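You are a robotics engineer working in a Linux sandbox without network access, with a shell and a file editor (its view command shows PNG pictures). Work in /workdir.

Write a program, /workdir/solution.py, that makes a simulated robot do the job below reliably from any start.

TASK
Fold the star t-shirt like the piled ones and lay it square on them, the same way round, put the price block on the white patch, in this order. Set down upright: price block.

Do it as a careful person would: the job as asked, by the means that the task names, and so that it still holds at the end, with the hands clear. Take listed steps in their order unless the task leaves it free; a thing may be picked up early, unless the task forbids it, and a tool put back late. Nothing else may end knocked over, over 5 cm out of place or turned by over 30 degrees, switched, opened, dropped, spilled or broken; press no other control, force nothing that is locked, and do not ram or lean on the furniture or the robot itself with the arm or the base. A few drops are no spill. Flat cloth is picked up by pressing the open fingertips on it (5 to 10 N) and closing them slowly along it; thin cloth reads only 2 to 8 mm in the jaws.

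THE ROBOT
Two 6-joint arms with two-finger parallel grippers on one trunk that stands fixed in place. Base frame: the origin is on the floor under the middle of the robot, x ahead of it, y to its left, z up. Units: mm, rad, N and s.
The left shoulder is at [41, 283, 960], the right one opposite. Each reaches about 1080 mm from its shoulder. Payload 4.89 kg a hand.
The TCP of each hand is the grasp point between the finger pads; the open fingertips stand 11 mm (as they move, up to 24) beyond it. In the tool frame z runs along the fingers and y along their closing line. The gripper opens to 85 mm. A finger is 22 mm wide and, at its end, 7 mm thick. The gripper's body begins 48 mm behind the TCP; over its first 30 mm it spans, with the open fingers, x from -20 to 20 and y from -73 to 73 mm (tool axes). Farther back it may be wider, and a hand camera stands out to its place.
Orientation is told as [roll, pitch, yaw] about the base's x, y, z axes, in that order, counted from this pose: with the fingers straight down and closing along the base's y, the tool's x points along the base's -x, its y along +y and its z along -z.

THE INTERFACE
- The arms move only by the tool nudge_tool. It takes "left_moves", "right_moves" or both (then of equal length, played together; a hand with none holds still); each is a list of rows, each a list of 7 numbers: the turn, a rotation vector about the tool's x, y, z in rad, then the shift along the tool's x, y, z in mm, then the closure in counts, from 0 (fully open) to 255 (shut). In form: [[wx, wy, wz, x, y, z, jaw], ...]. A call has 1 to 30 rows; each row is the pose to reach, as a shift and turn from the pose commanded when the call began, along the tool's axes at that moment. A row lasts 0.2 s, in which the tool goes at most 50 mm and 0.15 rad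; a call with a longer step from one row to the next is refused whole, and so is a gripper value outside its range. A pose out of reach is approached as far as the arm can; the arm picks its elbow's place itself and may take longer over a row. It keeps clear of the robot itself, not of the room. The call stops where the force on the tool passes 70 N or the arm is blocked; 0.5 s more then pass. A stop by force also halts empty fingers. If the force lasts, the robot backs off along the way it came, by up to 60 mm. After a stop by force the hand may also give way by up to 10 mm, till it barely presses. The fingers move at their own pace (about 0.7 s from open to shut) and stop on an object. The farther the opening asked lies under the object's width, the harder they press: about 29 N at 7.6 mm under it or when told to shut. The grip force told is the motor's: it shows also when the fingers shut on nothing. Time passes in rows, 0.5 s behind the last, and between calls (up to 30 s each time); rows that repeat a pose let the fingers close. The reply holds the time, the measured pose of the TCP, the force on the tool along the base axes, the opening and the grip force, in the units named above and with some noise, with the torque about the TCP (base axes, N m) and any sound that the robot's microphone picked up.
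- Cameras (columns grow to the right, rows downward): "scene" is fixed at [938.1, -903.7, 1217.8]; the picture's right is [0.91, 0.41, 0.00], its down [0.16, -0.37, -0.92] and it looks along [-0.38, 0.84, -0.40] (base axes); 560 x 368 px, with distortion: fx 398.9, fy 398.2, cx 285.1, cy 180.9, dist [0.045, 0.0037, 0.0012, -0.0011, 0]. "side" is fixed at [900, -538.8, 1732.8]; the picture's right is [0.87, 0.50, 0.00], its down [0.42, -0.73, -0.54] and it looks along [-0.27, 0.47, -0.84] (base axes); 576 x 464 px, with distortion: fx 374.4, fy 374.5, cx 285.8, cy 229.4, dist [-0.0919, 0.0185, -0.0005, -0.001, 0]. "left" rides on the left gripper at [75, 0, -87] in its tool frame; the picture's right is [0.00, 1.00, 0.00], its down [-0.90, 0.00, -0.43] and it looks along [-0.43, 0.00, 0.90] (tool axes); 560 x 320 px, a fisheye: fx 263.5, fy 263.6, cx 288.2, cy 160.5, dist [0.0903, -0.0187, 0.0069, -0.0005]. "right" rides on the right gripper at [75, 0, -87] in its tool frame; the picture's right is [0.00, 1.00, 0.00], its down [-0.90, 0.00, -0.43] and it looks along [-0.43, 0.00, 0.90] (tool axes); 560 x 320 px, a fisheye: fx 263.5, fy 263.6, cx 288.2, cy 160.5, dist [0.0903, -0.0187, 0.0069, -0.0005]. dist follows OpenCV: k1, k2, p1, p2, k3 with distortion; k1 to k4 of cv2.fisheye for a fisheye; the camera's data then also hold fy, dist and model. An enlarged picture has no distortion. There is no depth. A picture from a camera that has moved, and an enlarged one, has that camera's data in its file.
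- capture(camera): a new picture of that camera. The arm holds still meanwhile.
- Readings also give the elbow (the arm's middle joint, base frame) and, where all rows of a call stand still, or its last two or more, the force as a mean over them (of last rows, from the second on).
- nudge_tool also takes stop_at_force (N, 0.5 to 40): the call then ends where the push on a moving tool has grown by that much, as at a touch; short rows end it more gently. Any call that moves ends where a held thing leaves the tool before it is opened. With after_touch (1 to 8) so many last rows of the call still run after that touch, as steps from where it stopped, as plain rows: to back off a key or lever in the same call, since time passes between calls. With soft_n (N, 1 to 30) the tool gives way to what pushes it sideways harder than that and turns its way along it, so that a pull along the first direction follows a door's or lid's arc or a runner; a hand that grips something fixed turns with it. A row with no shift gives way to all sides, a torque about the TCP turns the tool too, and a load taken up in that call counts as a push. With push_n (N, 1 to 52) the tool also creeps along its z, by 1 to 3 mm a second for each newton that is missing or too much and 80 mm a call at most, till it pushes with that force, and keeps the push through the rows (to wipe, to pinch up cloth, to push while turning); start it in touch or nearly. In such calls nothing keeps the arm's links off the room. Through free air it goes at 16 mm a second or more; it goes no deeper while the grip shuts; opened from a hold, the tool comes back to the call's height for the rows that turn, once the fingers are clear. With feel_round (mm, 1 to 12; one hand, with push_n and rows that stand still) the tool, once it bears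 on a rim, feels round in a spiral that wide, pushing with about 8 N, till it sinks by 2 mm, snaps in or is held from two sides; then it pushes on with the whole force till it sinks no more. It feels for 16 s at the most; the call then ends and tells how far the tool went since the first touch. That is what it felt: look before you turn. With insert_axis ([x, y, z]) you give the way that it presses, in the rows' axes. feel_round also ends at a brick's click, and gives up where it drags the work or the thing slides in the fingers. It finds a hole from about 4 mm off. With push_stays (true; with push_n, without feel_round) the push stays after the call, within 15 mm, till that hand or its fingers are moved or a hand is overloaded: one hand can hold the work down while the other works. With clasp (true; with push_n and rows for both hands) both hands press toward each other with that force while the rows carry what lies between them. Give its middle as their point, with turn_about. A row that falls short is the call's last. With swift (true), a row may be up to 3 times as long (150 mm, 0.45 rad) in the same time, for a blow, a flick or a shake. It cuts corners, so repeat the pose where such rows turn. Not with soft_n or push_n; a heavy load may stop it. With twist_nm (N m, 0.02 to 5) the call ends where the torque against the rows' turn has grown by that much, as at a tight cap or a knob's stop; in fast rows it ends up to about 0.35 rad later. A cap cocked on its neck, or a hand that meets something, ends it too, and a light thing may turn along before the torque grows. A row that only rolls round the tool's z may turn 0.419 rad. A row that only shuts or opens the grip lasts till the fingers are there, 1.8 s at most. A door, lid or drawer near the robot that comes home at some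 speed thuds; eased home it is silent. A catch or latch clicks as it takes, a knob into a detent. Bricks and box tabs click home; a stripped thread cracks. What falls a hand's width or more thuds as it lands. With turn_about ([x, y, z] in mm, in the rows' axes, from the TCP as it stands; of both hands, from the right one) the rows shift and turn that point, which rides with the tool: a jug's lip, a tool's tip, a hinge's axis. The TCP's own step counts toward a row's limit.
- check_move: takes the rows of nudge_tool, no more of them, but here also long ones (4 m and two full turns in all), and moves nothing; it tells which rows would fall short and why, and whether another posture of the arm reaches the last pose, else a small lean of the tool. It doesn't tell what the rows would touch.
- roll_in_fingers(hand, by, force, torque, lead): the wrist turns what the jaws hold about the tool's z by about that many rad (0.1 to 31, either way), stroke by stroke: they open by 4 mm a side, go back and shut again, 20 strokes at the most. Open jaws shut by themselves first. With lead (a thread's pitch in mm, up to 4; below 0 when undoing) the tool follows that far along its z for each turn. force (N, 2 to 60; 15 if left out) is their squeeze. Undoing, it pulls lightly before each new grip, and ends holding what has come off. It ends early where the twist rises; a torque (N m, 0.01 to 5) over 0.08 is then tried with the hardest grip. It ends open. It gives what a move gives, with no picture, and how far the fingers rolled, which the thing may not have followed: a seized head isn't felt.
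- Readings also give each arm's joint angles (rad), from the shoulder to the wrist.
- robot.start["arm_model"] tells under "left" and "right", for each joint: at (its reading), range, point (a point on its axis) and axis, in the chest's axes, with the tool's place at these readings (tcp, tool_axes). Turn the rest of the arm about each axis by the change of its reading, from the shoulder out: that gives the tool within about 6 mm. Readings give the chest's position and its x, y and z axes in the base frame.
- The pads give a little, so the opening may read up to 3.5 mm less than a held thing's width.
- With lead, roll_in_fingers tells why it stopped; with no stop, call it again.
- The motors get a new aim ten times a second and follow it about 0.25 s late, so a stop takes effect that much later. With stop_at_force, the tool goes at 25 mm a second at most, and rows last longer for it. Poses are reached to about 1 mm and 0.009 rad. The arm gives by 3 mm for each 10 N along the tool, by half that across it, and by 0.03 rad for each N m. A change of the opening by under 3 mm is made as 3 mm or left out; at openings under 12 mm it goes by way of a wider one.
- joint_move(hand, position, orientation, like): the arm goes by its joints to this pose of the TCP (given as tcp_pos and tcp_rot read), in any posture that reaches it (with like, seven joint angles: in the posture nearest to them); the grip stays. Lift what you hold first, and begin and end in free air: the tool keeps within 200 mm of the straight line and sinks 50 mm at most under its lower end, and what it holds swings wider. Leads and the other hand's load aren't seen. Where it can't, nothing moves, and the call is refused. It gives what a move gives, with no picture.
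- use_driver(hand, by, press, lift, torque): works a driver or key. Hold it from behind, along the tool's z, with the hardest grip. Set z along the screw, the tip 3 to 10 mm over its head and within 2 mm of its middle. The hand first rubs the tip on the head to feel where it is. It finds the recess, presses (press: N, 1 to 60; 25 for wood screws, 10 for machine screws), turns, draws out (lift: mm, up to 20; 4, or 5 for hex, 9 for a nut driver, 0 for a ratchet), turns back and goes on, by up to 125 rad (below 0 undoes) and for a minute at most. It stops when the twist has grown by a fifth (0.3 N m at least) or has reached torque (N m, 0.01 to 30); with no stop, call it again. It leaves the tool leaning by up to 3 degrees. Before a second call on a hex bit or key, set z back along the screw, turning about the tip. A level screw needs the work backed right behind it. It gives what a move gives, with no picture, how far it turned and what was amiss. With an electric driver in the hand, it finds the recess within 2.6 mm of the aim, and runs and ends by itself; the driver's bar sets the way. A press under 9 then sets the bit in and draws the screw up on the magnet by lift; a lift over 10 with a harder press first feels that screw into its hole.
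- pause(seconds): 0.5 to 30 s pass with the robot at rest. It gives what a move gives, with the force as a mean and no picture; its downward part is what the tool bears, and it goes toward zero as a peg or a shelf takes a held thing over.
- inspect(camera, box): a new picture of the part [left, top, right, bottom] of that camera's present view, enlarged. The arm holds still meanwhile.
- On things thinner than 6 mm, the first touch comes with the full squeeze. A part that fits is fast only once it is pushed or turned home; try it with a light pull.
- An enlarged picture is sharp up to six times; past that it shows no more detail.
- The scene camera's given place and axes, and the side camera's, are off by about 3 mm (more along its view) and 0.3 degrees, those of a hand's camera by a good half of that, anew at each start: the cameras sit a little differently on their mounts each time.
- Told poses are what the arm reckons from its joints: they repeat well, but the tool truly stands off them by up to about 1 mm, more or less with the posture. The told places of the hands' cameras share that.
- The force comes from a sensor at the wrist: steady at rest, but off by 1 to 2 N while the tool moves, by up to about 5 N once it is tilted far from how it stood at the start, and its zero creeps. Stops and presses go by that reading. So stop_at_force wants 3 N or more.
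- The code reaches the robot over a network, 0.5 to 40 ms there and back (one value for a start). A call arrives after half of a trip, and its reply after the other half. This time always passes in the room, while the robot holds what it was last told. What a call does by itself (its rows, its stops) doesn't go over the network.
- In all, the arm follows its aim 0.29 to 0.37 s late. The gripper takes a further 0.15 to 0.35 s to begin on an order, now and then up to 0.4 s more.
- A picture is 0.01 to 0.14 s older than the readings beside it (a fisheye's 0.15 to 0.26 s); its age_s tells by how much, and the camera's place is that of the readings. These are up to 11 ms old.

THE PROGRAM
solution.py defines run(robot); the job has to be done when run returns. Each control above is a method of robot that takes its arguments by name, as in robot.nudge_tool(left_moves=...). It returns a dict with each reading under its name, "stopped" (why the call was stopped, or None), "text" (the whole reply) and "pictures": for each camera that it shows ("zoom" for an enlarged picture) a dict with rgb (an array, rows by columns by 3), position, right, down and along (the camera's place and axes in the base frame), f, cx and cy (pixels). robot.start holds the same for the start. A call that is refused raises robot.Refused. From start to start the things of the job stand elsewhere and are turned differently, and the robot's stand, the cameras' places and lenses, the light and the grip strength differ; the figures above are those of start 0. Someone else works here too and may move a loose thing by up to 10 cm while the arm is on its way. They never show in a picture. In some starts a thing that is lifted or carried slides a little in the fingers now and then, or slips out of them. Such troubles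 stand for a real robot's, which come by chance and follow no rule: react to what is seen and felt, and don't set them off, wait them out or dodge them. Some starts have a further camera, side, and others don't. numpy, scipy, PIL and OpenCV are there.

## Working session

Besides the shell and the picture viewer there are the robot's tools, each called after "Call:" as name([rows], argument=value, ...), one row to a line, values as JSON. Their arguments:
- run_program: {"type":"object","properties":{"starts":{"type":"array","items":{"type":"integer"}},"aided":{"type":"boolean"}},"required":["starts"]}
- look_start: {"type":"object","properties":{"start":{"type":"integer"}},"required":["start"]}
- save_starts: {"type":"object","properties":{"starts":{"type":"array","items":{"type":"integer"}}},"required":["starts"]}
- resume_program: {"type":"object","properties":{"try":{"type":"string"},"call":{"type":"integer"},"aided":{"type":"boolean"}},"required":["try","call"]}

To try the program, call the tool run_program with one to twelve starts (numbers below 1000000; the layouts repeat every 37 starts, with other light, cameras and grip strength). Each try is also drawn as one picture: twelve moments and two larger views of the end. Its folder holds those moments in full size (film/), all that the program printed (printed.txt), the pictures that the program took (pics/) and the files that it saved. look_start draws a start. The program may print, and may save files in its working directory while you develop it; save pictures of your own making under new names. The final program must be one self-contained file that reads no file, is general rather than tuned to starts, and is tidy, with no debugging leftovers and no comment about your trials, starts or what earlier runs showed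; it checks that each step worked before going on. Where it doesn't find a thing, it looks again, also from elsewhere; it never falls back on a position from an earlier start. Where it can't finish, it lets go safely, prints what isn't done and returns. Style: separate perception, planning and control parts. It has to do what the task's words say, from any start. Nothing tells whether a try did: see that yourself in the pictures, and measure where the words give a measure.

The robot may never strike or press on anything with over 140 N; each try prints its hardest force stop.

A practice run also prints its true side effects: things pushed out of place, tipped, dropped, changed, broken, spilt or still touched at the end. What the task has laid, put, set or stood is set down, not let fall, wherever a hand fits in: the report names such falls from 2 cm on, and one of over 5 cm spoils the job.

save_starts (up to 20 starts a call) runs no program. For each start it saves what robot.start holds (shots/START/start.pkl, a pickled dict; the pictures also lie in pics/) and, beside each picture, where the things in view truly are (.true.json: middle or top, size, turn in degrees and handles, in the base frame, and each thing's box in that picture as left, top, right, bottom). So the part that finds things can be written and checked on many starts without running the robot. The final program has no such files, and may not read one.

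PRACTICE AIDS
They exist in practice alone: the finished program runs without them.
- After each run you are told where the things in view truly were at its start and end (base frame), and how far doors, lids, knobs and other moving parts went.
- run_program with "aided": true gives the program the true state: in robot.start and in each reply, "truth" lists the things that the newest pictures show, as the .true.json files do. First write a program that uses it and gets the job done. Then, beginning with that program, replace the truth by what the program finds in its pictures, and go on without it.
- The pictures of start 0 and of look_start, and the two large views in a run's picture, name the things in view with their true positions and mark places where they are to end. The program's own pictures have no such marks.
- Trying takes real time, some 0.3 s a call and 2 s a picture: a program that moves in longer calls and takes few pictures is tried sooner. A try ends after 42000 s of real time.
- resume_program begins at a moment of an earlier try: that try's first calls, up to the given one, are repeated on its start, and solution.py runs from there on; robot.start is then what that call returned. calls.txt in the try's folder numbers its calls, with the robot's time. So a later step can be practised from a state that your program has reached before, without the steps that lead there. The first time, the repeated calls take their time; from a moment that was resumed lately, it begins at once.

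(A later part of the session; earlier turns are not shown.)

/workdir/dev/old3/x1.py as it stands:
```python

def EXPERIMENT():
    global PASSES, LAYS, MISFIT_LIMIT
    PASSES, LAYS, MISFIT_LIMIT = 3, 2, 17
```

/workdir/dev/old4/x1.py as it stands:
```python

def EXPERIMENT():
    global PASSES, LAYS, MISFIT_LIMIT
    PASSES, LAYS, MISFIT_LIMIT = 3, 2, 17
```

```bash
cd /workdir; ls; ls dev; wc -l solution.py dev/f*.py; cat dev/x1.py; cat dev/z_dev.py
```

```text
__pycache__
dev
pics
runs
shots
solution.py
start0
tmp
a1.py
a2.py
a3.py
a4.py
a5.py
a6.py
a7.py
a8.py
base0.py
build.sh
clear.py
d_dev.py
e1.py
e2.py
e3.py
e4.py
e5.py
edges.json
f1_geom.py
f2_see.py
f3_plan.py
f4_rig.py
f5_job.py
fake.py
fake2.py
fake_sil.py
grid.py
h.py
h2.py
kin0.py
lib.py
old1
old2
old3
old4
p1_geom.py
p2_cam.py
p3_top.py
p4_rig.py
p5_hang.py
p6_things.py
sheet.py
sum.sh
tops.py
util.py
x1.py
x2.py
z_dev.py
  1530 solution.py
   160 dev/f1_geom.py
   300 dev/f2_see.py
   324 dev/f3_plan.py
   175 dev/f4_rig.py
   455 dev/f5_job.py
    78 dev/fake.py
    67 dev/fake2.py
    17 dev/fake_sil.py
  3106 total

def EXPERIMENT():
    global PASSES, LAYS
    PASSES, LAYS = 5, 2
    L=START()%37; mode='A' if L in(0,9,23) else 'B' if L in(2,6,10) else 'C' if L in(11,16) else 'D'
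    once=[True]
    def first():
        r=once[0]; once[0]=False; return r
    def cap(s,rig,control,**k): pass
    def cap_before(rig,control,**k):
        if rig.state['t']>400 and _STAGE[0] in('pick_up','double_up'): raise RuntimeError('cap')
    _wrap(Rig,'_call',before=cap_before)
    if mode=='A':
        f=_G['find_doubled']; _G['find_doubled']=lambda rim:None if first() else f(rim)
    if mode=='B':
        g=_G['misfit']; _G['misfit']=lambda v,s:g(v,s)+(40 if first() else 0)
    if mode=='C':
        def drop(job,hand):
            if first(): job.rig.move({OTHER[hand]:[(None,None,60)]},rest=5)
        _wrap(Job,'take_lowest',before=drop)
    if mode=='D':
        def pat(r,job):
            rig,P=job.rig,job.site.pile; arm=job.arms['right']
            for u,v in(-80,-55),(-80,0),(-80,55),(0,65),(0,-65):
                p,rot,_=lean(arm,P.point(u,v,60),tool_frame(P.angle),gap=40.); rig.move({'right':[(p,rot,40)]})
                rig.move({'right':[(p-60*UP,)]},stop_at_force=6); LOG('pat',rig.tip('right')[2]-P.origin[2]); rig.move({'right':[(p,)]})
            job.seek("the pile", lambda view: misfit(view, job.site), "right", P, (-140, 140), (-120, 120), 25)
        _wrap(Job,'fold_shirt',after=pat)


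# ---- development hooks ----
import time, pickle, os, traceback, builtins
_log=open('log.txt','w',buffering=1); _T0=time.time(); _N=[0]; _J=[None]
def LOG(*a): _log.write(' '.join(str(np.round(x,1).tolist() if isinstance(x,np.ndarray) else round(float(x),2) if isinstance(x,float) else x) for x in a)+'\n')
def print(*a): LOG('!!',*a); builtins.print(*[str(x)[:150] for x in a])
def START(): return int(os.getcwd().split('start')[-1].split('_')[0])
def SAVE(tag,**kw):
    os.makedirs('d',exist_ok=True); _N[0]+=1
    def pack(x):
        if isinstance(x,dict): return {k:(cv2.imencode('.png',v)[1].tobytes() if k=='rgb' else pack(v)) for k,v in x.items()}
        if isinstance(x,(list,tuple)): return [pack(v) for v in x]
        if isinstance(x,Frame): return {'origin':x.origin,'angle':x.angle}
        return x
    pickle.dump(pack(kw),open(f'd/{_N[0]:03d}_{tag}.pkl','wb'))
def STAR(rig): return next((t for t in rig.state.get('truth') or [] if 'star' in t['name']),None)
def _wrap(owner,name,after=None,before=None):
    f=owner[name] if isinstance(owner,dict) else getattr(owner,name)
    def g(*a,**k):
        if before: before(*a,**k)
        r=f(*a,**k)
        if after:
            try: after(r,*a,**k)
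            except Exception: LOG('hook',name,traceback.format_exc()[-200:])
        return r
    owner.__setitem__(name,g) if isinstance(owner,dict) else setattr(owner,name,g)
def _trace(s,rig,control,**k):
    if control=='nudge_tool':
        hs=[h for h in HANDS if h+'_moves' in k]
        LOG(f"   t={s['t']} r={time.time()-_T0:.0f} n={len(k[hs[0]+'_moves'])}",*[f"{h[0]}:{np.round(s[h+'_tcp_pos']).astype(int).tolist()} F{s[h+'_wrist_force']} gap {s[h+'_finger_gap']}" for h in hs],(s['stopped'] or '')[:90],s['text'][max(0,s['text'].find('short')-100):][:250] if 'short' in s.get('text','') else '')
    if control=='check_move' and 'short' in s['text']: LOG('   check',s['text'][:160])
    if control=='inspect': rig.ZOOM=s['pictures']['zoom']
    if control=='capture': rig.WHOLE=s['pictures'][k['camera']]; rig.TRUTH=s.get('truth')
_wrap(Rig,'_call',_trace)
_STAGE=['']
def _stage(n):
    def b(job,*a,**k): _STAGE[0]=n; _J[0]=job; LOG('==',n)
    _wrap(Job,n,before=b)
for _n in 'survey make_room slide_board put_down return_tub pick_up take_corners lay_askew lay_flat double_up lay_on_pile place_block withdraw'.split(): _stage(_n)
def _looked(view,job,hand,frame,ur,vr,z=0.0,step=1.5,swing=0.0):
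    rig=job.rig; T=job.site.table; SAVE(_STAGE[0],pic=rig.ZOOM,frame=frame,ur=ur,vr=vr,z=z,step=step,truth=rig.TRUTH,T=T)
    t=STAR(rig)
    if t and _STAGE[0] in('lay_flat','double_up','lay_on_pile'): LOG('   truth',np.round(T.local(np.array(t['own_corners']+[t['neck']]))).astype(int).tolist(),t['lies_open'],'top',t['top_z']-740)
_wrap(Job,'look',_looked)
def _fr(F): return None if F is None else (np.round(F.origin).astype(int).tolist(),round(float(np.degrees(F.angle)),1))
def _sought(r,job,what,*a): LOG('seek',what,_fr(r) if isinstance(r,Frame) else [_fr(x) if isinstance(x,Frame) else np.round(x).tolist() if np.size(x)<3 else '' for x in r] if isinstance(r,tuple) else r if isinstance(r,float) else '')
_wrap(Job,'seek',_sought)
_wrap(Rig,'feel_height',lambda r,*a:LOG('height',r))
_G=globals()
_wrap(_G,'find_board',lambda r,pics:(SAVE('board',pics=pics),LOG('board',r and (_fr(r[0]),round(r[1])))))
def _tip(r,pics,top,floor,slant):
    if len(pics)==3 or r is None:
        rig=_J[0].rig; t=STAR(rig); SAVE('hang',pics=pics,top=top,truth=t,tip=r)
        if r is None: return LOG('TIP none')
        if t: oc=np.array(t['own_corners']); i=int(np.linalg.norm(oc-r,axis=1).argmin()); LOG('TIP',i,r-oc[i],round(dist(top,r)),(top[2]-oc[:,2]))
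        else: LOG('TIP ?',round(dist(top,r)))
_wrap(_G,'lowest_tip',_tip)
_wrap(Silhouette,'fit',lambda r,*a:LOG('fit',float(r[1]),_fr(r[0])))
_wrap(_G,'waist_pinches',lambda r,T,S,rim:LOG('flat hem',rim[np.abs(rim[:,1])<60,0].min(),[S.local(p.point) for p in r.values()]))
_wrap(_G,'find_doubled',lambda r,rim:LOG('half waist',r and np.array(r),'top',rim[np.abs(rim[:,1])<100,0].max(),'end',rim[np.abs(rim[:,1]+112)<11,0].max(),'b',rim[:,1].min(),rim[:,1].max()))
_wrap(Rig,'pinch',lambda r,rig,ps:LOG('pinch',r,{h:round(float(p.tilt),2) for h,p in ps.items()}))
_wrap(Rig,'first_clear',lambda r,rig,c:LOG('tilts',{h:round(float(np.arccos(-w[-1][1][2,2])),2) for h,w in r.items()}))
def _misfit(r,view,site):
    rig=_J[0].rig; P=site.pile; S=find_star(view,P.angle); rim=Silhouette(view).rim_in(P); t=STAR(rig)
    LOG('PILED',float(r),'star',S and site.pile_shirt.local(S.point(-161,0))+[161,0],S and float(np.degrees(S.angle-P.angle)),'rim',rim.min(0),rim.max(0))
    if t:
        LOG('PILED truth',np.round(P.local(np.array(t['corners']))).astype(int).tolist(),t.get('size'),'top',t['top_z']-P.origin[2],'neck',P.local(t['neck']),'own',np.round(P.local(np.array(t['own_corners']))).astype(int).tolist(),'pile',[(np.round(P.local(x['centre'])).tolist(),round(x['yaw']+90-np.degrees(P.angle))) for x in rig.state['truth'] if 'folded' in x['name']])
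    SAVE('piled',pic=rig.ZOOM,frame=P,ur=(-140,140),vr=(-140,140),z=25,step=1.5,truth=t,T=site.table)
    box=[P.point(a,b,c) for a in(-125,125) for b in(-105,105) for c in(-45,45)]
    SNAP('end',box)
    if SIDES:
        for tag,d in(('near',0),('right',1.35)):
            rot=tool_frame(P.angle+d,0.75); cam=P.point(0,0,160)-330*heading(P.angle+d)
            try: rig.move({'right':[(cam-rot@CAMERA_IN_TOOL,rot,85)]},rest=1); SAVE(tag,pic=rig.enlarge('right',box))
            except Trouble as e: LOG('side view',e)
SIDES=True
_wrap(_G,'misfit',_misfit)
def SNAP(tag,pts,cam='scene'):
    robot=_J[0].rig.robot; v=robot.capture(camera=cam)['pictures'][cam]; px=project(v,pts); size=np.array(v['rgb'].shape[1::-1])
    low=np.clip(px.min(0)-10,0,size-30); high=np.clip(px.max(0)+10,low+30,size)
    SAVE(tag,pic=robot.inspect(camera=cam,box=[int(x) for x in(*low,*high)])['pictures']['zoom'])
_run=run
def run(robot):
    try:
        if 'EXPERIMENT' in _G: EXPERIMENT()
        _run(robot)
    except Exception: print(traceback.format_exc()[-140:]); LOG(traceback.format_exc())
```

Call:
run_program(starts=[3515,3524,3538,3517,3521,3525,3526,3531,3527,3564,3533,3535], aided=true)

```text
start 3515: the program ran to its end; ended at 424 s after 246 calls; force stops 0; side effects: none; picture: runs/026_start3515/film.png
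truly, at the start (base frame, mm): blue star t-shirt middle [835.0, 458.0, 778.0], its own corners (two of the hem, then the upper outer ends) [[775.0, 491.0, 746.0], [824.0, 464.0, 745.0], [816.0, 362.0, 745.0], [822.0, 558.0, 749.0]], the middle of its top edge [912.0, 412.0, 745.0], 21% lying open; price block middle [723.0, -442.0, 755.0], turned 123.0 degrees; white patch top [652.0, -204.0, 748.0], turned -90.0 degrees; folded blue t-shirt middle [825.0, -209.0, 779.0], turned -89.0 degrees; black stall board middle [790.0, -204.0, 744.0], turned -90.0 degrees; folded blue t-shirt middle [835.0, -205.0, 758.0], turned -91.0 degrees
truly, at the end (base frame, mm): blue star t-shirt middle [758.0, 178.0, 745.0], its own corners (two of the hem, then the upper outer ends) [[880.0, 394.0, 742.0], [611.0, 371.0, 742.0], [681.0, 77.0, 741.0], [949.0, 53.0, 746.0]], the middle of its top edge [742.0, -16.0, 742.0], 85% lying open; price block middle [723.0, -442.0, 755.0], turned 123.0 degrees; white patch top [652.0, -204.0, 748.0], turned -90.0 degrees; black stall board middle [790.0, -204.0, 744.0], turned -90.0 degrees; folded blue t-shirt middle [825.0, -209.0, 779.0], turned -89.0 degrees; folded blue t-shirt middle [835.0, -205.0, 758.0], turned -91.0 degrees; white tub middle [825.0, 592.0, 780.0], turned -89.0 degrees
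The shirt is taken up anew: it is not evenly doubled.
The shirt is taken up anew: it does not hang by the right corners.
The shirt is taken up anew: it does not hang by the right corners.
): raise RuntimeError('cap')
                                                                   ^^^^^^^^^^^^^^^^^^^^^^^^^
RuntimeError: cap

start 3524: the program ran to its end; ended at 372 s after 229 calls; force stops 0; side effects: none; picture: runs/026_start3524/film.png
truly, at the start (base frame, mm): blue star t-shirt middle [674.0, 297.0, 778.0], its own corners (two of the hem, then the upper outer ends) [[607.0, 312.0, 746.0], [662.0, 299.0, 745.0], [681.0, 199.0, 745.0], [634.0, 389.0, 749.0]], the middle of its top edge [760.0, 273.0, 745.0], 21% lying open; price block middle [586.0, -536.0, 755.0], turned 58.0 degrees; white patch top [558.0, -324.0, 748.0], turned -92.0 degrees; folded blue t-shirt middle [730.0, -334.0, 779.0], turned -91.0 degrees; white tub middle [667.0, 295.0, 780.0], turned -102.0 degrees; folded blue t-shirt middle [740.0, -332.0, 758.0], turned -93.0 degrees; black stall board middle [695.0, -328.0, 744.0], turned -92.0 degrees
truly, at the end (base frame, mm): blue star t-shirt middle [710.0, -329.0, 804.0], its own corners (two of the hem, then the upper outer ends) [[778.0, -323.0, 791.0], [809.0, -380.0, 791.0], [734.0, -314.0, 809.0], [719.0, -341.0, 794.0]], the middle of its top edge [826.0, -321.0, 794.0], 30% lying open; price block middle [557.0, -324.0, 763.0], turned 88.0 degrees; white patch top [558.0, -324.0, 748.0], turned -92.0 degrees; white tub middle [666.0, 293.0, 780.0], turned -103.0 degrees; folded blue t-shirt middle [730.0, -334.0, 779.0], turned -91.0 degrees; black stall board middle [695.0, -328.0, 744.0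], turned -92.0 degrees; folded blue t-shirt middle [740.0, -332.0, 758.0], turned -93.0 degrees
The shirt is taken up anew: it is not evenly doubled.

start 3538: the program ran to its end; ended at 404 s after 241 calls; force stops 0; side effects: none; picture: runs/026_start3538/film.png
truly, at the start (base frame, mm): blue star t-shirt middle [758.0, 439.0, 778.0], its own corners (two of the hem, then the upper outer ends) [[690.0, 440.0, 746.0], [746.0, 438.0, 745.0], [784.0, 344.0, 745.0], [701.0, 522.0, 749.0]], the middle of its top edge [847.0, 432.0, 745.0], 21% lying open; price block middle [626.0, -395.0, 755.0], turned 108.0 degrees; white patch top [558.0, -173.0, 748.0], turned -91.0 degrees; folded blue t-shirt middle [730.0, -180.0, 779.0], turned -89.0 degrees; folded blue t-shirt middle [740.0, -177.0, 758.0], turned -92.0 degrees; black stall board middle [696.0, -175.0, 744.0], turned -91.0 degrees; white tub middle [752.0, 436.0, 780.0], turned -91.0 degrees
truly, at the end (base frame, mm): blue star t-shirt middle [774.0, 161.0, 748.0], its own corners (two of the hem, then the upper outer ends) [[619.0, 275.0, 742.0], [815.0, 414.0, 749.0], [621.0, 174.0, 743.0], [729.0, -41.0, 742.0]], the middle of its top edge [804.0, -2.0, 754.0], 59% lying open; price block middle [626.0, -395.0, 755.0], turned 108.0 degrees; white patch top [558.0, -173.0, 748.0], turned -91.0 degrees; white tub middle [750.0, 639.0, 780.0], turned -90.0 degrees
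The shirt is taken up anew: it is not evenly doubled.
The shirt is taken up anew: it does not hang by the right corners.
The shirt is taken up anew: it does not hang by the right corners.
The shirt is taken up anew: it does not hang by the right corners.
): raise RuntimeError('cap')
                                                                   ^^^^^^^^^^^^^^^^^^^^^^^^^
RuntimeError: cap

start 3517: the program ran to its end; ended at 423 s after 266 calls; force stops 0; side effects: none; picture: runs/026_start3517/film.png
truly, at the start (base frame, mm): blue star t-shirt middle [855.0, 419.0, 778.0], its own corners (two of the hem, then the upper outer ends) [[791.0, 395.0, 746.0], [843.0, 414.0, 745.0], [914.0, 341.0, 745.0], [771.0, 475.0, 749.0]], the middle of its top edge [940.0, 446.0, 745.0], 21% lying open; price block middle [712.0, -428.0, 755.0], turned 123.0 degrees; white patch top [654.0, -197.0, 748.0], turned -92.0 degrees; folded blue t-shirt middle [826.0, -209.0, 779.0], turned -91.0 degrees; black stall board middle [792.0, -203.0, 744.0], turned -92.0 degrees; folded blue t-shirt middle [836.0, -207.0, 758.0], turned -94.0 degrees; white tub middle [850.0, 414.0, 780.0], turned -70.0 degrees
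truly, at the end (base frame, mm): blue star t-shirt middle [871.0, 161.0, 747.0], its own corners (two of the hem, then the upper outer ends) [[710.0, 272.0, 742.0], [909.0, 394.0, 749.0], [743.0, 186.0, 746.0], [801.0, -34.0, 748.0]], the middle of its top edge [894.0, -19.0, 750.0], 56% lying open; price block middle [712.0, -428.0, 755.0], turned 123.0 degrees; white patch top [654.0, -197.0, 748.0], turned -92.0 degrees; white tub middle [848.0, 600.0, 780.0], turned -88.0 degrees
The shirt is taken up anew: it lies 59 mm off the pile.
The shirt is taken up anew: the shirt does not lie flat.
The shirt is taken up anew: it does not hang by the right corners.
): raise RuntimeError('cap')
                                                                   ^^^^^^^^^^^^^^^^^^^^^^^^^
RuntimeError: cap

start 3521: the program ran to its end; ended at 404 s after 247 calls; force stops 0; side effects: none; picture: runs/026_start3521/film.png
truly, at the start (base frame, mm): blue star t-shirt middle [768.0, 381.0, 778.0], its own corners (two of the hem, then the upper outer ends) [[699.0, 382.0, 746.0], [755.0, 381.0, 745.0], [795.0, 287.0, 745.0], [710.0, 464.0, 749.0]], the middle of its top edge [857.0, 375.0, 745.0], 21% lying open; price block middle [656.0, -409.0, 755.0], turned 91.0 degrees; white patch top [600.0, -208.0, 748.0], turned -92.0 degrees; white tub middle [762.0, 378.0, 780.0], turned -91.0 degrees; folded blue t-shirt middle [772.0, -219.0, 779.0], turned -91.0 degrees; black stall board middle [737.0, -213.0, 744.0], turned -92.0 degrees; folded blue t-shirt middle [782.0, -217.0, 758.0], turned -94.0 degrees
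truly, at the end (base frame, mm): blue star t-shirt middle [794.0, 172.0, 756.0], its own corners (two of the hem, then the upper outer ends) [[743.0, 181.0, 747.0], [878.0, 419.0, 751.0], [639.0, 203.0, 747.0], [847.0, 15.0, 741.0]], the middle of its top edge [733.0, 33.0, 753.0], 36% lying open; price block middle [656.0, -409.0, 755.0], turned 91.0 degrees; white patch top [600.0, -208.0, 748.0], turned -92.0 degrees; white tub middle [759.0, 592.0, 780.0], turned -89.0 degrees
The shirt is taken up anew: it lies 56 mm off the pile.
The shirt is taken up anew: it does not hang by the right corners.
The shirt is taken up anew: it does not hang by the right corners.
): raise RuntimeError('cap')
                                                                   ^^^^^^^^^^^^^^^^^^^^^^^^^
RuntimeError: cap

start 3525: the program ran to its end; ended at 400 s after 257 calls; force stops 0; side effects: fair tee is still touched; picture: runs/026_start3525/film.png
truly, at the start (base frame, mm): blue star t-shirt middle [840.0, 475.0, 778.0], its own corners (two of the hem, then the upper outer ends) [[772.0, 480.0, 746.0], [827.0, 475.0, 745.0], [861.0, 379.0, 745.0], [788.0, 561.0, 749.0]], the middle of its top edge [928.0, 463.0, 745.0], 21% lying open; price block middle [631.0, -420.0, 755.0], turned 59.0 degrees; white patch top [609.0, -213.0, 748.0], turned -89.0 degrees; folded blue t-shirt middle [782.0, -214.0, 779.0], turned -88.0 degrees; black stall board middle [747.0, -210.0, 744.0], turned -89.0 degrees; folded blue t-shirt middle [792.0, -209.0, 758.0], turned -90.0 degrees
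truly, at the end (base frame, mm): blue star t-shirt middle [790.0, 164.0, 745.0], its own corners (two of the hem, then the upper outer ends) [[844.0, 399.0, 772.0], [734.0, 220.0, 757.0], [903.0, -80.0, 741.0], [572.0, 268.0, 748.0]], the middle of its top edge [670.0, 24.0, 743.0], 74% lying open; price block middle [631.0, -420.0, 755.0], turned 59.0 degrees; white patch top [609.0, -213.0, 748.0], turned -89.0 degrees; black stall board middle [747.0, -210.0, 744.0], turned -89.0 degrees; folded blue t-shirt middle [792.0, -209.0, 758.0], turned -90.0 degrees; folded blue t-shirt middle [782.0, -214.0, 779.0], turned -88.0 degrees; white tub middle [812.0, 587.0, 780.0], turned -89.0 degrees
The shirt is taken up anew: it lies 54 mm off the pile.
The shirt is taken up anew: it does not hang by the right corners.
The shirt is taken up anew: it does not hang by the right corners.
): raise RuntimeError('cap')
                                                                   ^^^^^^^^^^^^^^^^^^^^^^^^^
RuntimeError: cap

start 3526: the program ran to its end; ended at 428 s after 253 calls; force stops 0; side effects: none; picture: runs/026_start3526/film.png
truly, at the start (base frame, mm): blue star t-shirt middle [785.0, 418.0, 778.0], its own corners (two of the hem, then the upper outer ends) [[716.0, 420.0, 746.0], [772.0, 418.0, 745.0], [809.0, 323.0, 745.0], [730.0, 502.0, 749.0]], the middle of its top edge [874.0, 409.0, 745.0], 21% lying open; price block middle [631.0, -388.0, 755.0], turned 78.0 degrees; white patch top [562.0, -170.0, 748.0], turned -90.0 degrees; white tub middle [779.0, 415.0, 780.0], turned -92.0 degrees; folded blue t-shirt middle [734.0, -175.0, 779.0], turned -89.0 degrees; black stall board middle [699.0, -170.0, 744.0], turned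 -90.0 degrees; folded blue t-shirt middle [744.0, -171.0, 758.0], turned -91.0 degrees
truly, at the end (base frame, mm): blue star t-shirt middle [755.0, 168.0, 749.0], its own corners (two of the hem, then the upper outer ends) [[813.0, 274.0, 778.0], [661.0, 242.0, 757.0], [817.0, -45.0, 772.0], [546.0, 273.0, 743.0]], the middle of its top edge [675.0, 41.0, 742.0], 50% lying open; price block middle [631.0, -388.0, 755.0], turned 78.0 degrees; white patch top [562.0, -170.0, 748.0], turned -90.0 degrees; folded blue t-shirt middle [734.0, -175.0, 779.0], turned -89.0 degrees; black stall board middle [699.0, -170.0, 744.0], turned -90.0 degrees; folded blue t-shirt middle [744.0, -171.0, 758.0], turned -91.0 degrees; white tub middle [778.0, 412.0, 780.0], turned -92.0 degrees
The shirt is taken up anew: the shirt slipped out of a hand.
The shirt is taken up anew: it does not hang by the right corners.
The shirt is taken up anew: it does not hang by the right corners.
The shirt is taken up anew: it does not hang by the right corners.
The shirt is taken up anew: it does not hang by the right corners.
Not done: folding the shirt, as it did not come out right.
Not done: placing the price block, which comes after the shirt.

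start 3531: the program ran to its end; ended at 446 s after 263 calls; force stops 0; side effects: none; picture: runs/026_start3531/film.png
truly, at the start (base frame, mm): blue star t-shirt middle [779.0, 353.0, 778.0], its own corners (two of the hem, then the upper outer ends) [[716.0, 327.0, 746.0], [768.0, 348.0, 745.0], [841.0, 277.0, 745.0], [694.0, 406.0, 749.0]], the middle of its top edge [864.0, 383.0, 745.0], 21% lying open; price block middle [695.0, -414.0, 755.0], turned 97.0 degrees; white patch top [606.0, -222.0, 748.0], turned -85.0 degrees; folded blue t-shirt middle [778.0, -214.0, 779.0], turned -84.0 degrees; black stall board middle [743.0, -212.0, 744.0], turned -85.0 degrees; folded blue t-shirt middle [790.0, -205.0, 758.0], turned -87.0 degrees; white tub middle [775.0, 348.0, 780.0], turned -68.0 degrees
truly, at the end (base frame, mm): blue star t-shirt middle [699.0, 125.0, 772.0], its own corners (two of the hem, then the upper outer ends) [[736.0, 158.0, 745.0], [716.0, 176.0, 784.0], [636.0, 84.0, 778.0], [718.0, 96.0, 741.0]], the middle of its top edge [645.0, 122.0, 741.0], 16% lying open; price block middle [695.0, -414.0, 755.0], turned 97.0 degrees; white patch top [606.0, -222.0, 748.0], turned -85.0 degrees; folded blue t-shirt middle [778.0, -214.0, 779.0], turned -84.0 degrees; black stall board middle [743.0, -212.0, 744.0], turned -85.0 degrees; folded blue t-shirt middle [790.0, -205.0, 758.0], turned -87.0 degrees; white tub middle [777.0, 350.0, 780.0], turned -68.0 degrees
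The shirt is taken up anew: the shirt slipped out of a hand.
The shirt is taken up anew: it does not hang by the right corners.
The shirt is taken up anew: it does not hang by the right corners.
The shirt is taken up anew: it does not hang by the right corners.
The shirt is taken up anew: a move ended early: stopped in row 16 (right hand): the held thing left the tool; the commanded pose is now the measured o
Not done: folding the shirt, as it did not come out right.
Not done: placing the price block, which comes after the shirt.

start 3527: the program ran to its end; ended at 326 s after 232 calls; force stops 0; side effects: none; picture: runs/026_start3527/film.png
truly, at the start (base frame, mm): blue star t-shirt middle [784.0, 744.0, 778.0], its own corners (two of the hem, then the upper outer ends) [[718.0, 726.0, 746.0], [772.0, 740.0, 745.0], [837.0, 661.0, 745.0], [706.0, 808.0, 749.0]], the middle of its top edge [871.0, 764.0, 745.0], 21% lying open; price block middle [754.0, -101.0, 755.0], turned 71.0 degrees; white patch top [660.0, 117.0, 748.0], turned -91.0 degrees
truly, at the end (base frame, mm): blue star t-shirt middle [821.0, 86.0, 801.0], its own corners (two of the hem, then the upper outer ends) [[930.0, 75.0, 792.0], [900.0, -5.0, 791.0], [849.0, 98.0, 806.0], [831.0, 76.0, 797.0]], the middle of its top edge [920.0, 61.0, 801.0], 31% lying open; price block middle [661.0, 138.0, 763.0], turned 73.0 degrees; white patch top [664.0, 137.0, 748.0], turned -107.0 degrees; white tub middle [781.0, 740.0, 780.0], turned -75.0 degrees; folded blue t-shirt middle [827.0, 82.0, 779.0], turned -106.0 degrees; black stall board middle [795.0, 96.0, 744.0], turned -107.0 degrees; folded blue t-shirt middle [836.0, 82.0, 758.0], turned -109.0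 degrees; purple dotty washi roll middle [769.0, -328.0, 747.0], turned -48.0 degrees; teal dotty washi roll middle [849.0, -328.0, 747.0], turned -122.0 degrees

start 3564: the program ran to its end; ended at 343 s after 244 calls; force stops 0; side effects: none; picture: runs/026_start3564/film.png
truly, at the start (base frame, mm): blue star t-shirt middle [784.0, 744.0, 778.0], its own corners (two of the hem, then the upper outer ends) [[718.0, 726.0, 746.0], [772.0, 740.0, 745.0], [837.0, 661.0, 745.0], [706.0, 808.0, 749.0]], the middle of its top edge [871.0, 764.0, 745.0], 21% lying open; price block middle [754.0, -101.0, 755.0], turned 71.0 degrees; white patch top [660.0, 117.0, 748.0], turned -91.0 degrees; folded blue t-shirt middle [832.0, 108.0, 779.0], turned -90.0 degrees; black stall board middle [797.0, 114.0, 744.0], turned -91.0 degrees; folded blue t-shirt middle [842.0, 111.0, 758.0], turned -93.0 degrees
truly, at the end (base frame, mm): blue star t-shirt middle [783.0, 102.0, 802.0], its own corners (two of the hem, then the upper outer ends) [[889.0, 120.0, 791.0], [889.0, 49.0, 791.0], [816.0, 25.0, 798.0], [799.0, 86.0, 790.0]], the middle of its top edge [873.0, 119.0, 805.0], 31% lying open; price block middle [622.0, 82.0, 763.0], turned 98.0 degrees; white patch top [622.0, 83.0, 748.0], turned -83.0 degrees; white tub middle [780.0, 737.0, 780.0], turned -75.0 degrees; folded blue t-shirt middle [794.0, 100.0, 779.0], turned -81.0 degrees; black stall board middle [758.0, 100.0, 744.0], turned -83.0 degrees; folded blue t-shirt middle [805.0, 111.0, 758.0], turned -84.0 degrees; purple dotty washi roll middle [769.0, -328.0, 747.0], turned -48.0 degrees; teal dotty washi roll middle [849.0, -328.0, 747.0], turned -122.0 degrees

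start 3533: the program ran to its end; ended at 277 s after 189 calls; force stops 0; side effects: none; picture: runs/026_start3533/film.png
truly, at the start (base frame, mm): blue star t-shirt middle [857.0, 565.0, 778.0], its own corners (two of the hem, then the upper outer ends) [[789.0, 557.0, 746.0], [845.0, 563.0, 745.0], [897.0, 476.0, 745.0], [788.0, 639.0, 749.0]], the middle of its top edge [946.0, 572.0, 745.0], 21% lying open; price block middle [809.0, -322.0, 755.0], turned 96.0 degrees; white patch top [761.0, -102.0, 748.0], turned -90.0 degrees; white tub middle [851.0, 561.0, 780.0], turned -83.0 degrees
truly, at the end (base frame, mm): blue star t-shirt middle [914.0, -115.0, 804.0], its own corners (two of the hem, then the upper outer ends) [[950.0, -155.0, 791.0], [980.0, -185.0, 802.0], [961.0, -171.0, 806.0], [949.0, -121.0, 796.0]], the middle of its top edge [1039.0, -103.0, 791.0], 30% lying open; price block middle [762.0, -105.0, 763.0], turned 89.0 degrees; white patch top [761.0, -102.0, 748.0], turned -90.0 degrees; white tub middle [854.0, 563.0, 780.0], turned -83.0 degrees; folded blue t-shirt middle [932.0, -111.0, 779.0], turned -90.0 degrees; black stall board middle [898.0, -103.0, 744.0], turned -90.0 degrees; folded blue t-shirt middle [943.0, -105.0, 758.0], turned -92.0 degrees

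start 3535: the program ran to its end; ended at 323 s after 224 calls; force stops 0; side effects: none; picture: runs/026_start3535/film.png
truly, at the start (base frame, mm): blue star t-shirt middle [817.0, 407.0, 778.0], its own corners (two of the hem, then the upper outer ends) [[749.0, 414.0, 746.0], [805.0, 408.0, 745.0], [835.0, 311.0, 745.0], [767.0, 495.0, 749.0]], the middle of its top edge [905.0, 393.0, 745.0], 21% lying open; price block middle [748.0, -485.0, 755.0], turned 79.0 degrees; white patch top [706.0, -277.0, 748.0], turned -86.0 degrees; white tub middle [810.0, 404.0, 780.0], turned -96.0 degrees; folded blue t-shirt middle [878.0, -271.0, 779.0], turned -85.0 degrees; black stall board middle [843.0, -269.0, 744.0], turned -86.0 degrees; folded blue t-shirt middle [890.0, -264.0, 758.0], turned -88.0 degrees
truly, at the end (base frame, mm): blue star t-shirt middle [877.0, -275.0, 803.0], its own corners (two of the hem, then the upper outer ends) [[979.0, -268.0, 792.0], [967.0, -343.0, 791.0], [872.0, -265.0, 792.0], [911.0, -267.0, 793.0]], the middle of its top edge [976.0, -252.0, 803.0], 28% lying open; price block middle [709.0, -284.0, 763.0], turned 95.0 degrees; white patch top [710.0, -281.0, 748.0], turned -85.0 degrees; white tub middle [811.0, 403.0, 780.0], turned -95.0 degrees; folded blue t-shirt middle [882.0, -271.0, 779.0], turned -84.0 degrees; black stall board middle [847.0, -270.0, 744.0], turned -85.0 degrees; folded blue t-shirt middle [894.0, -263.0, 758.0], turned -86.0 degrees
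```

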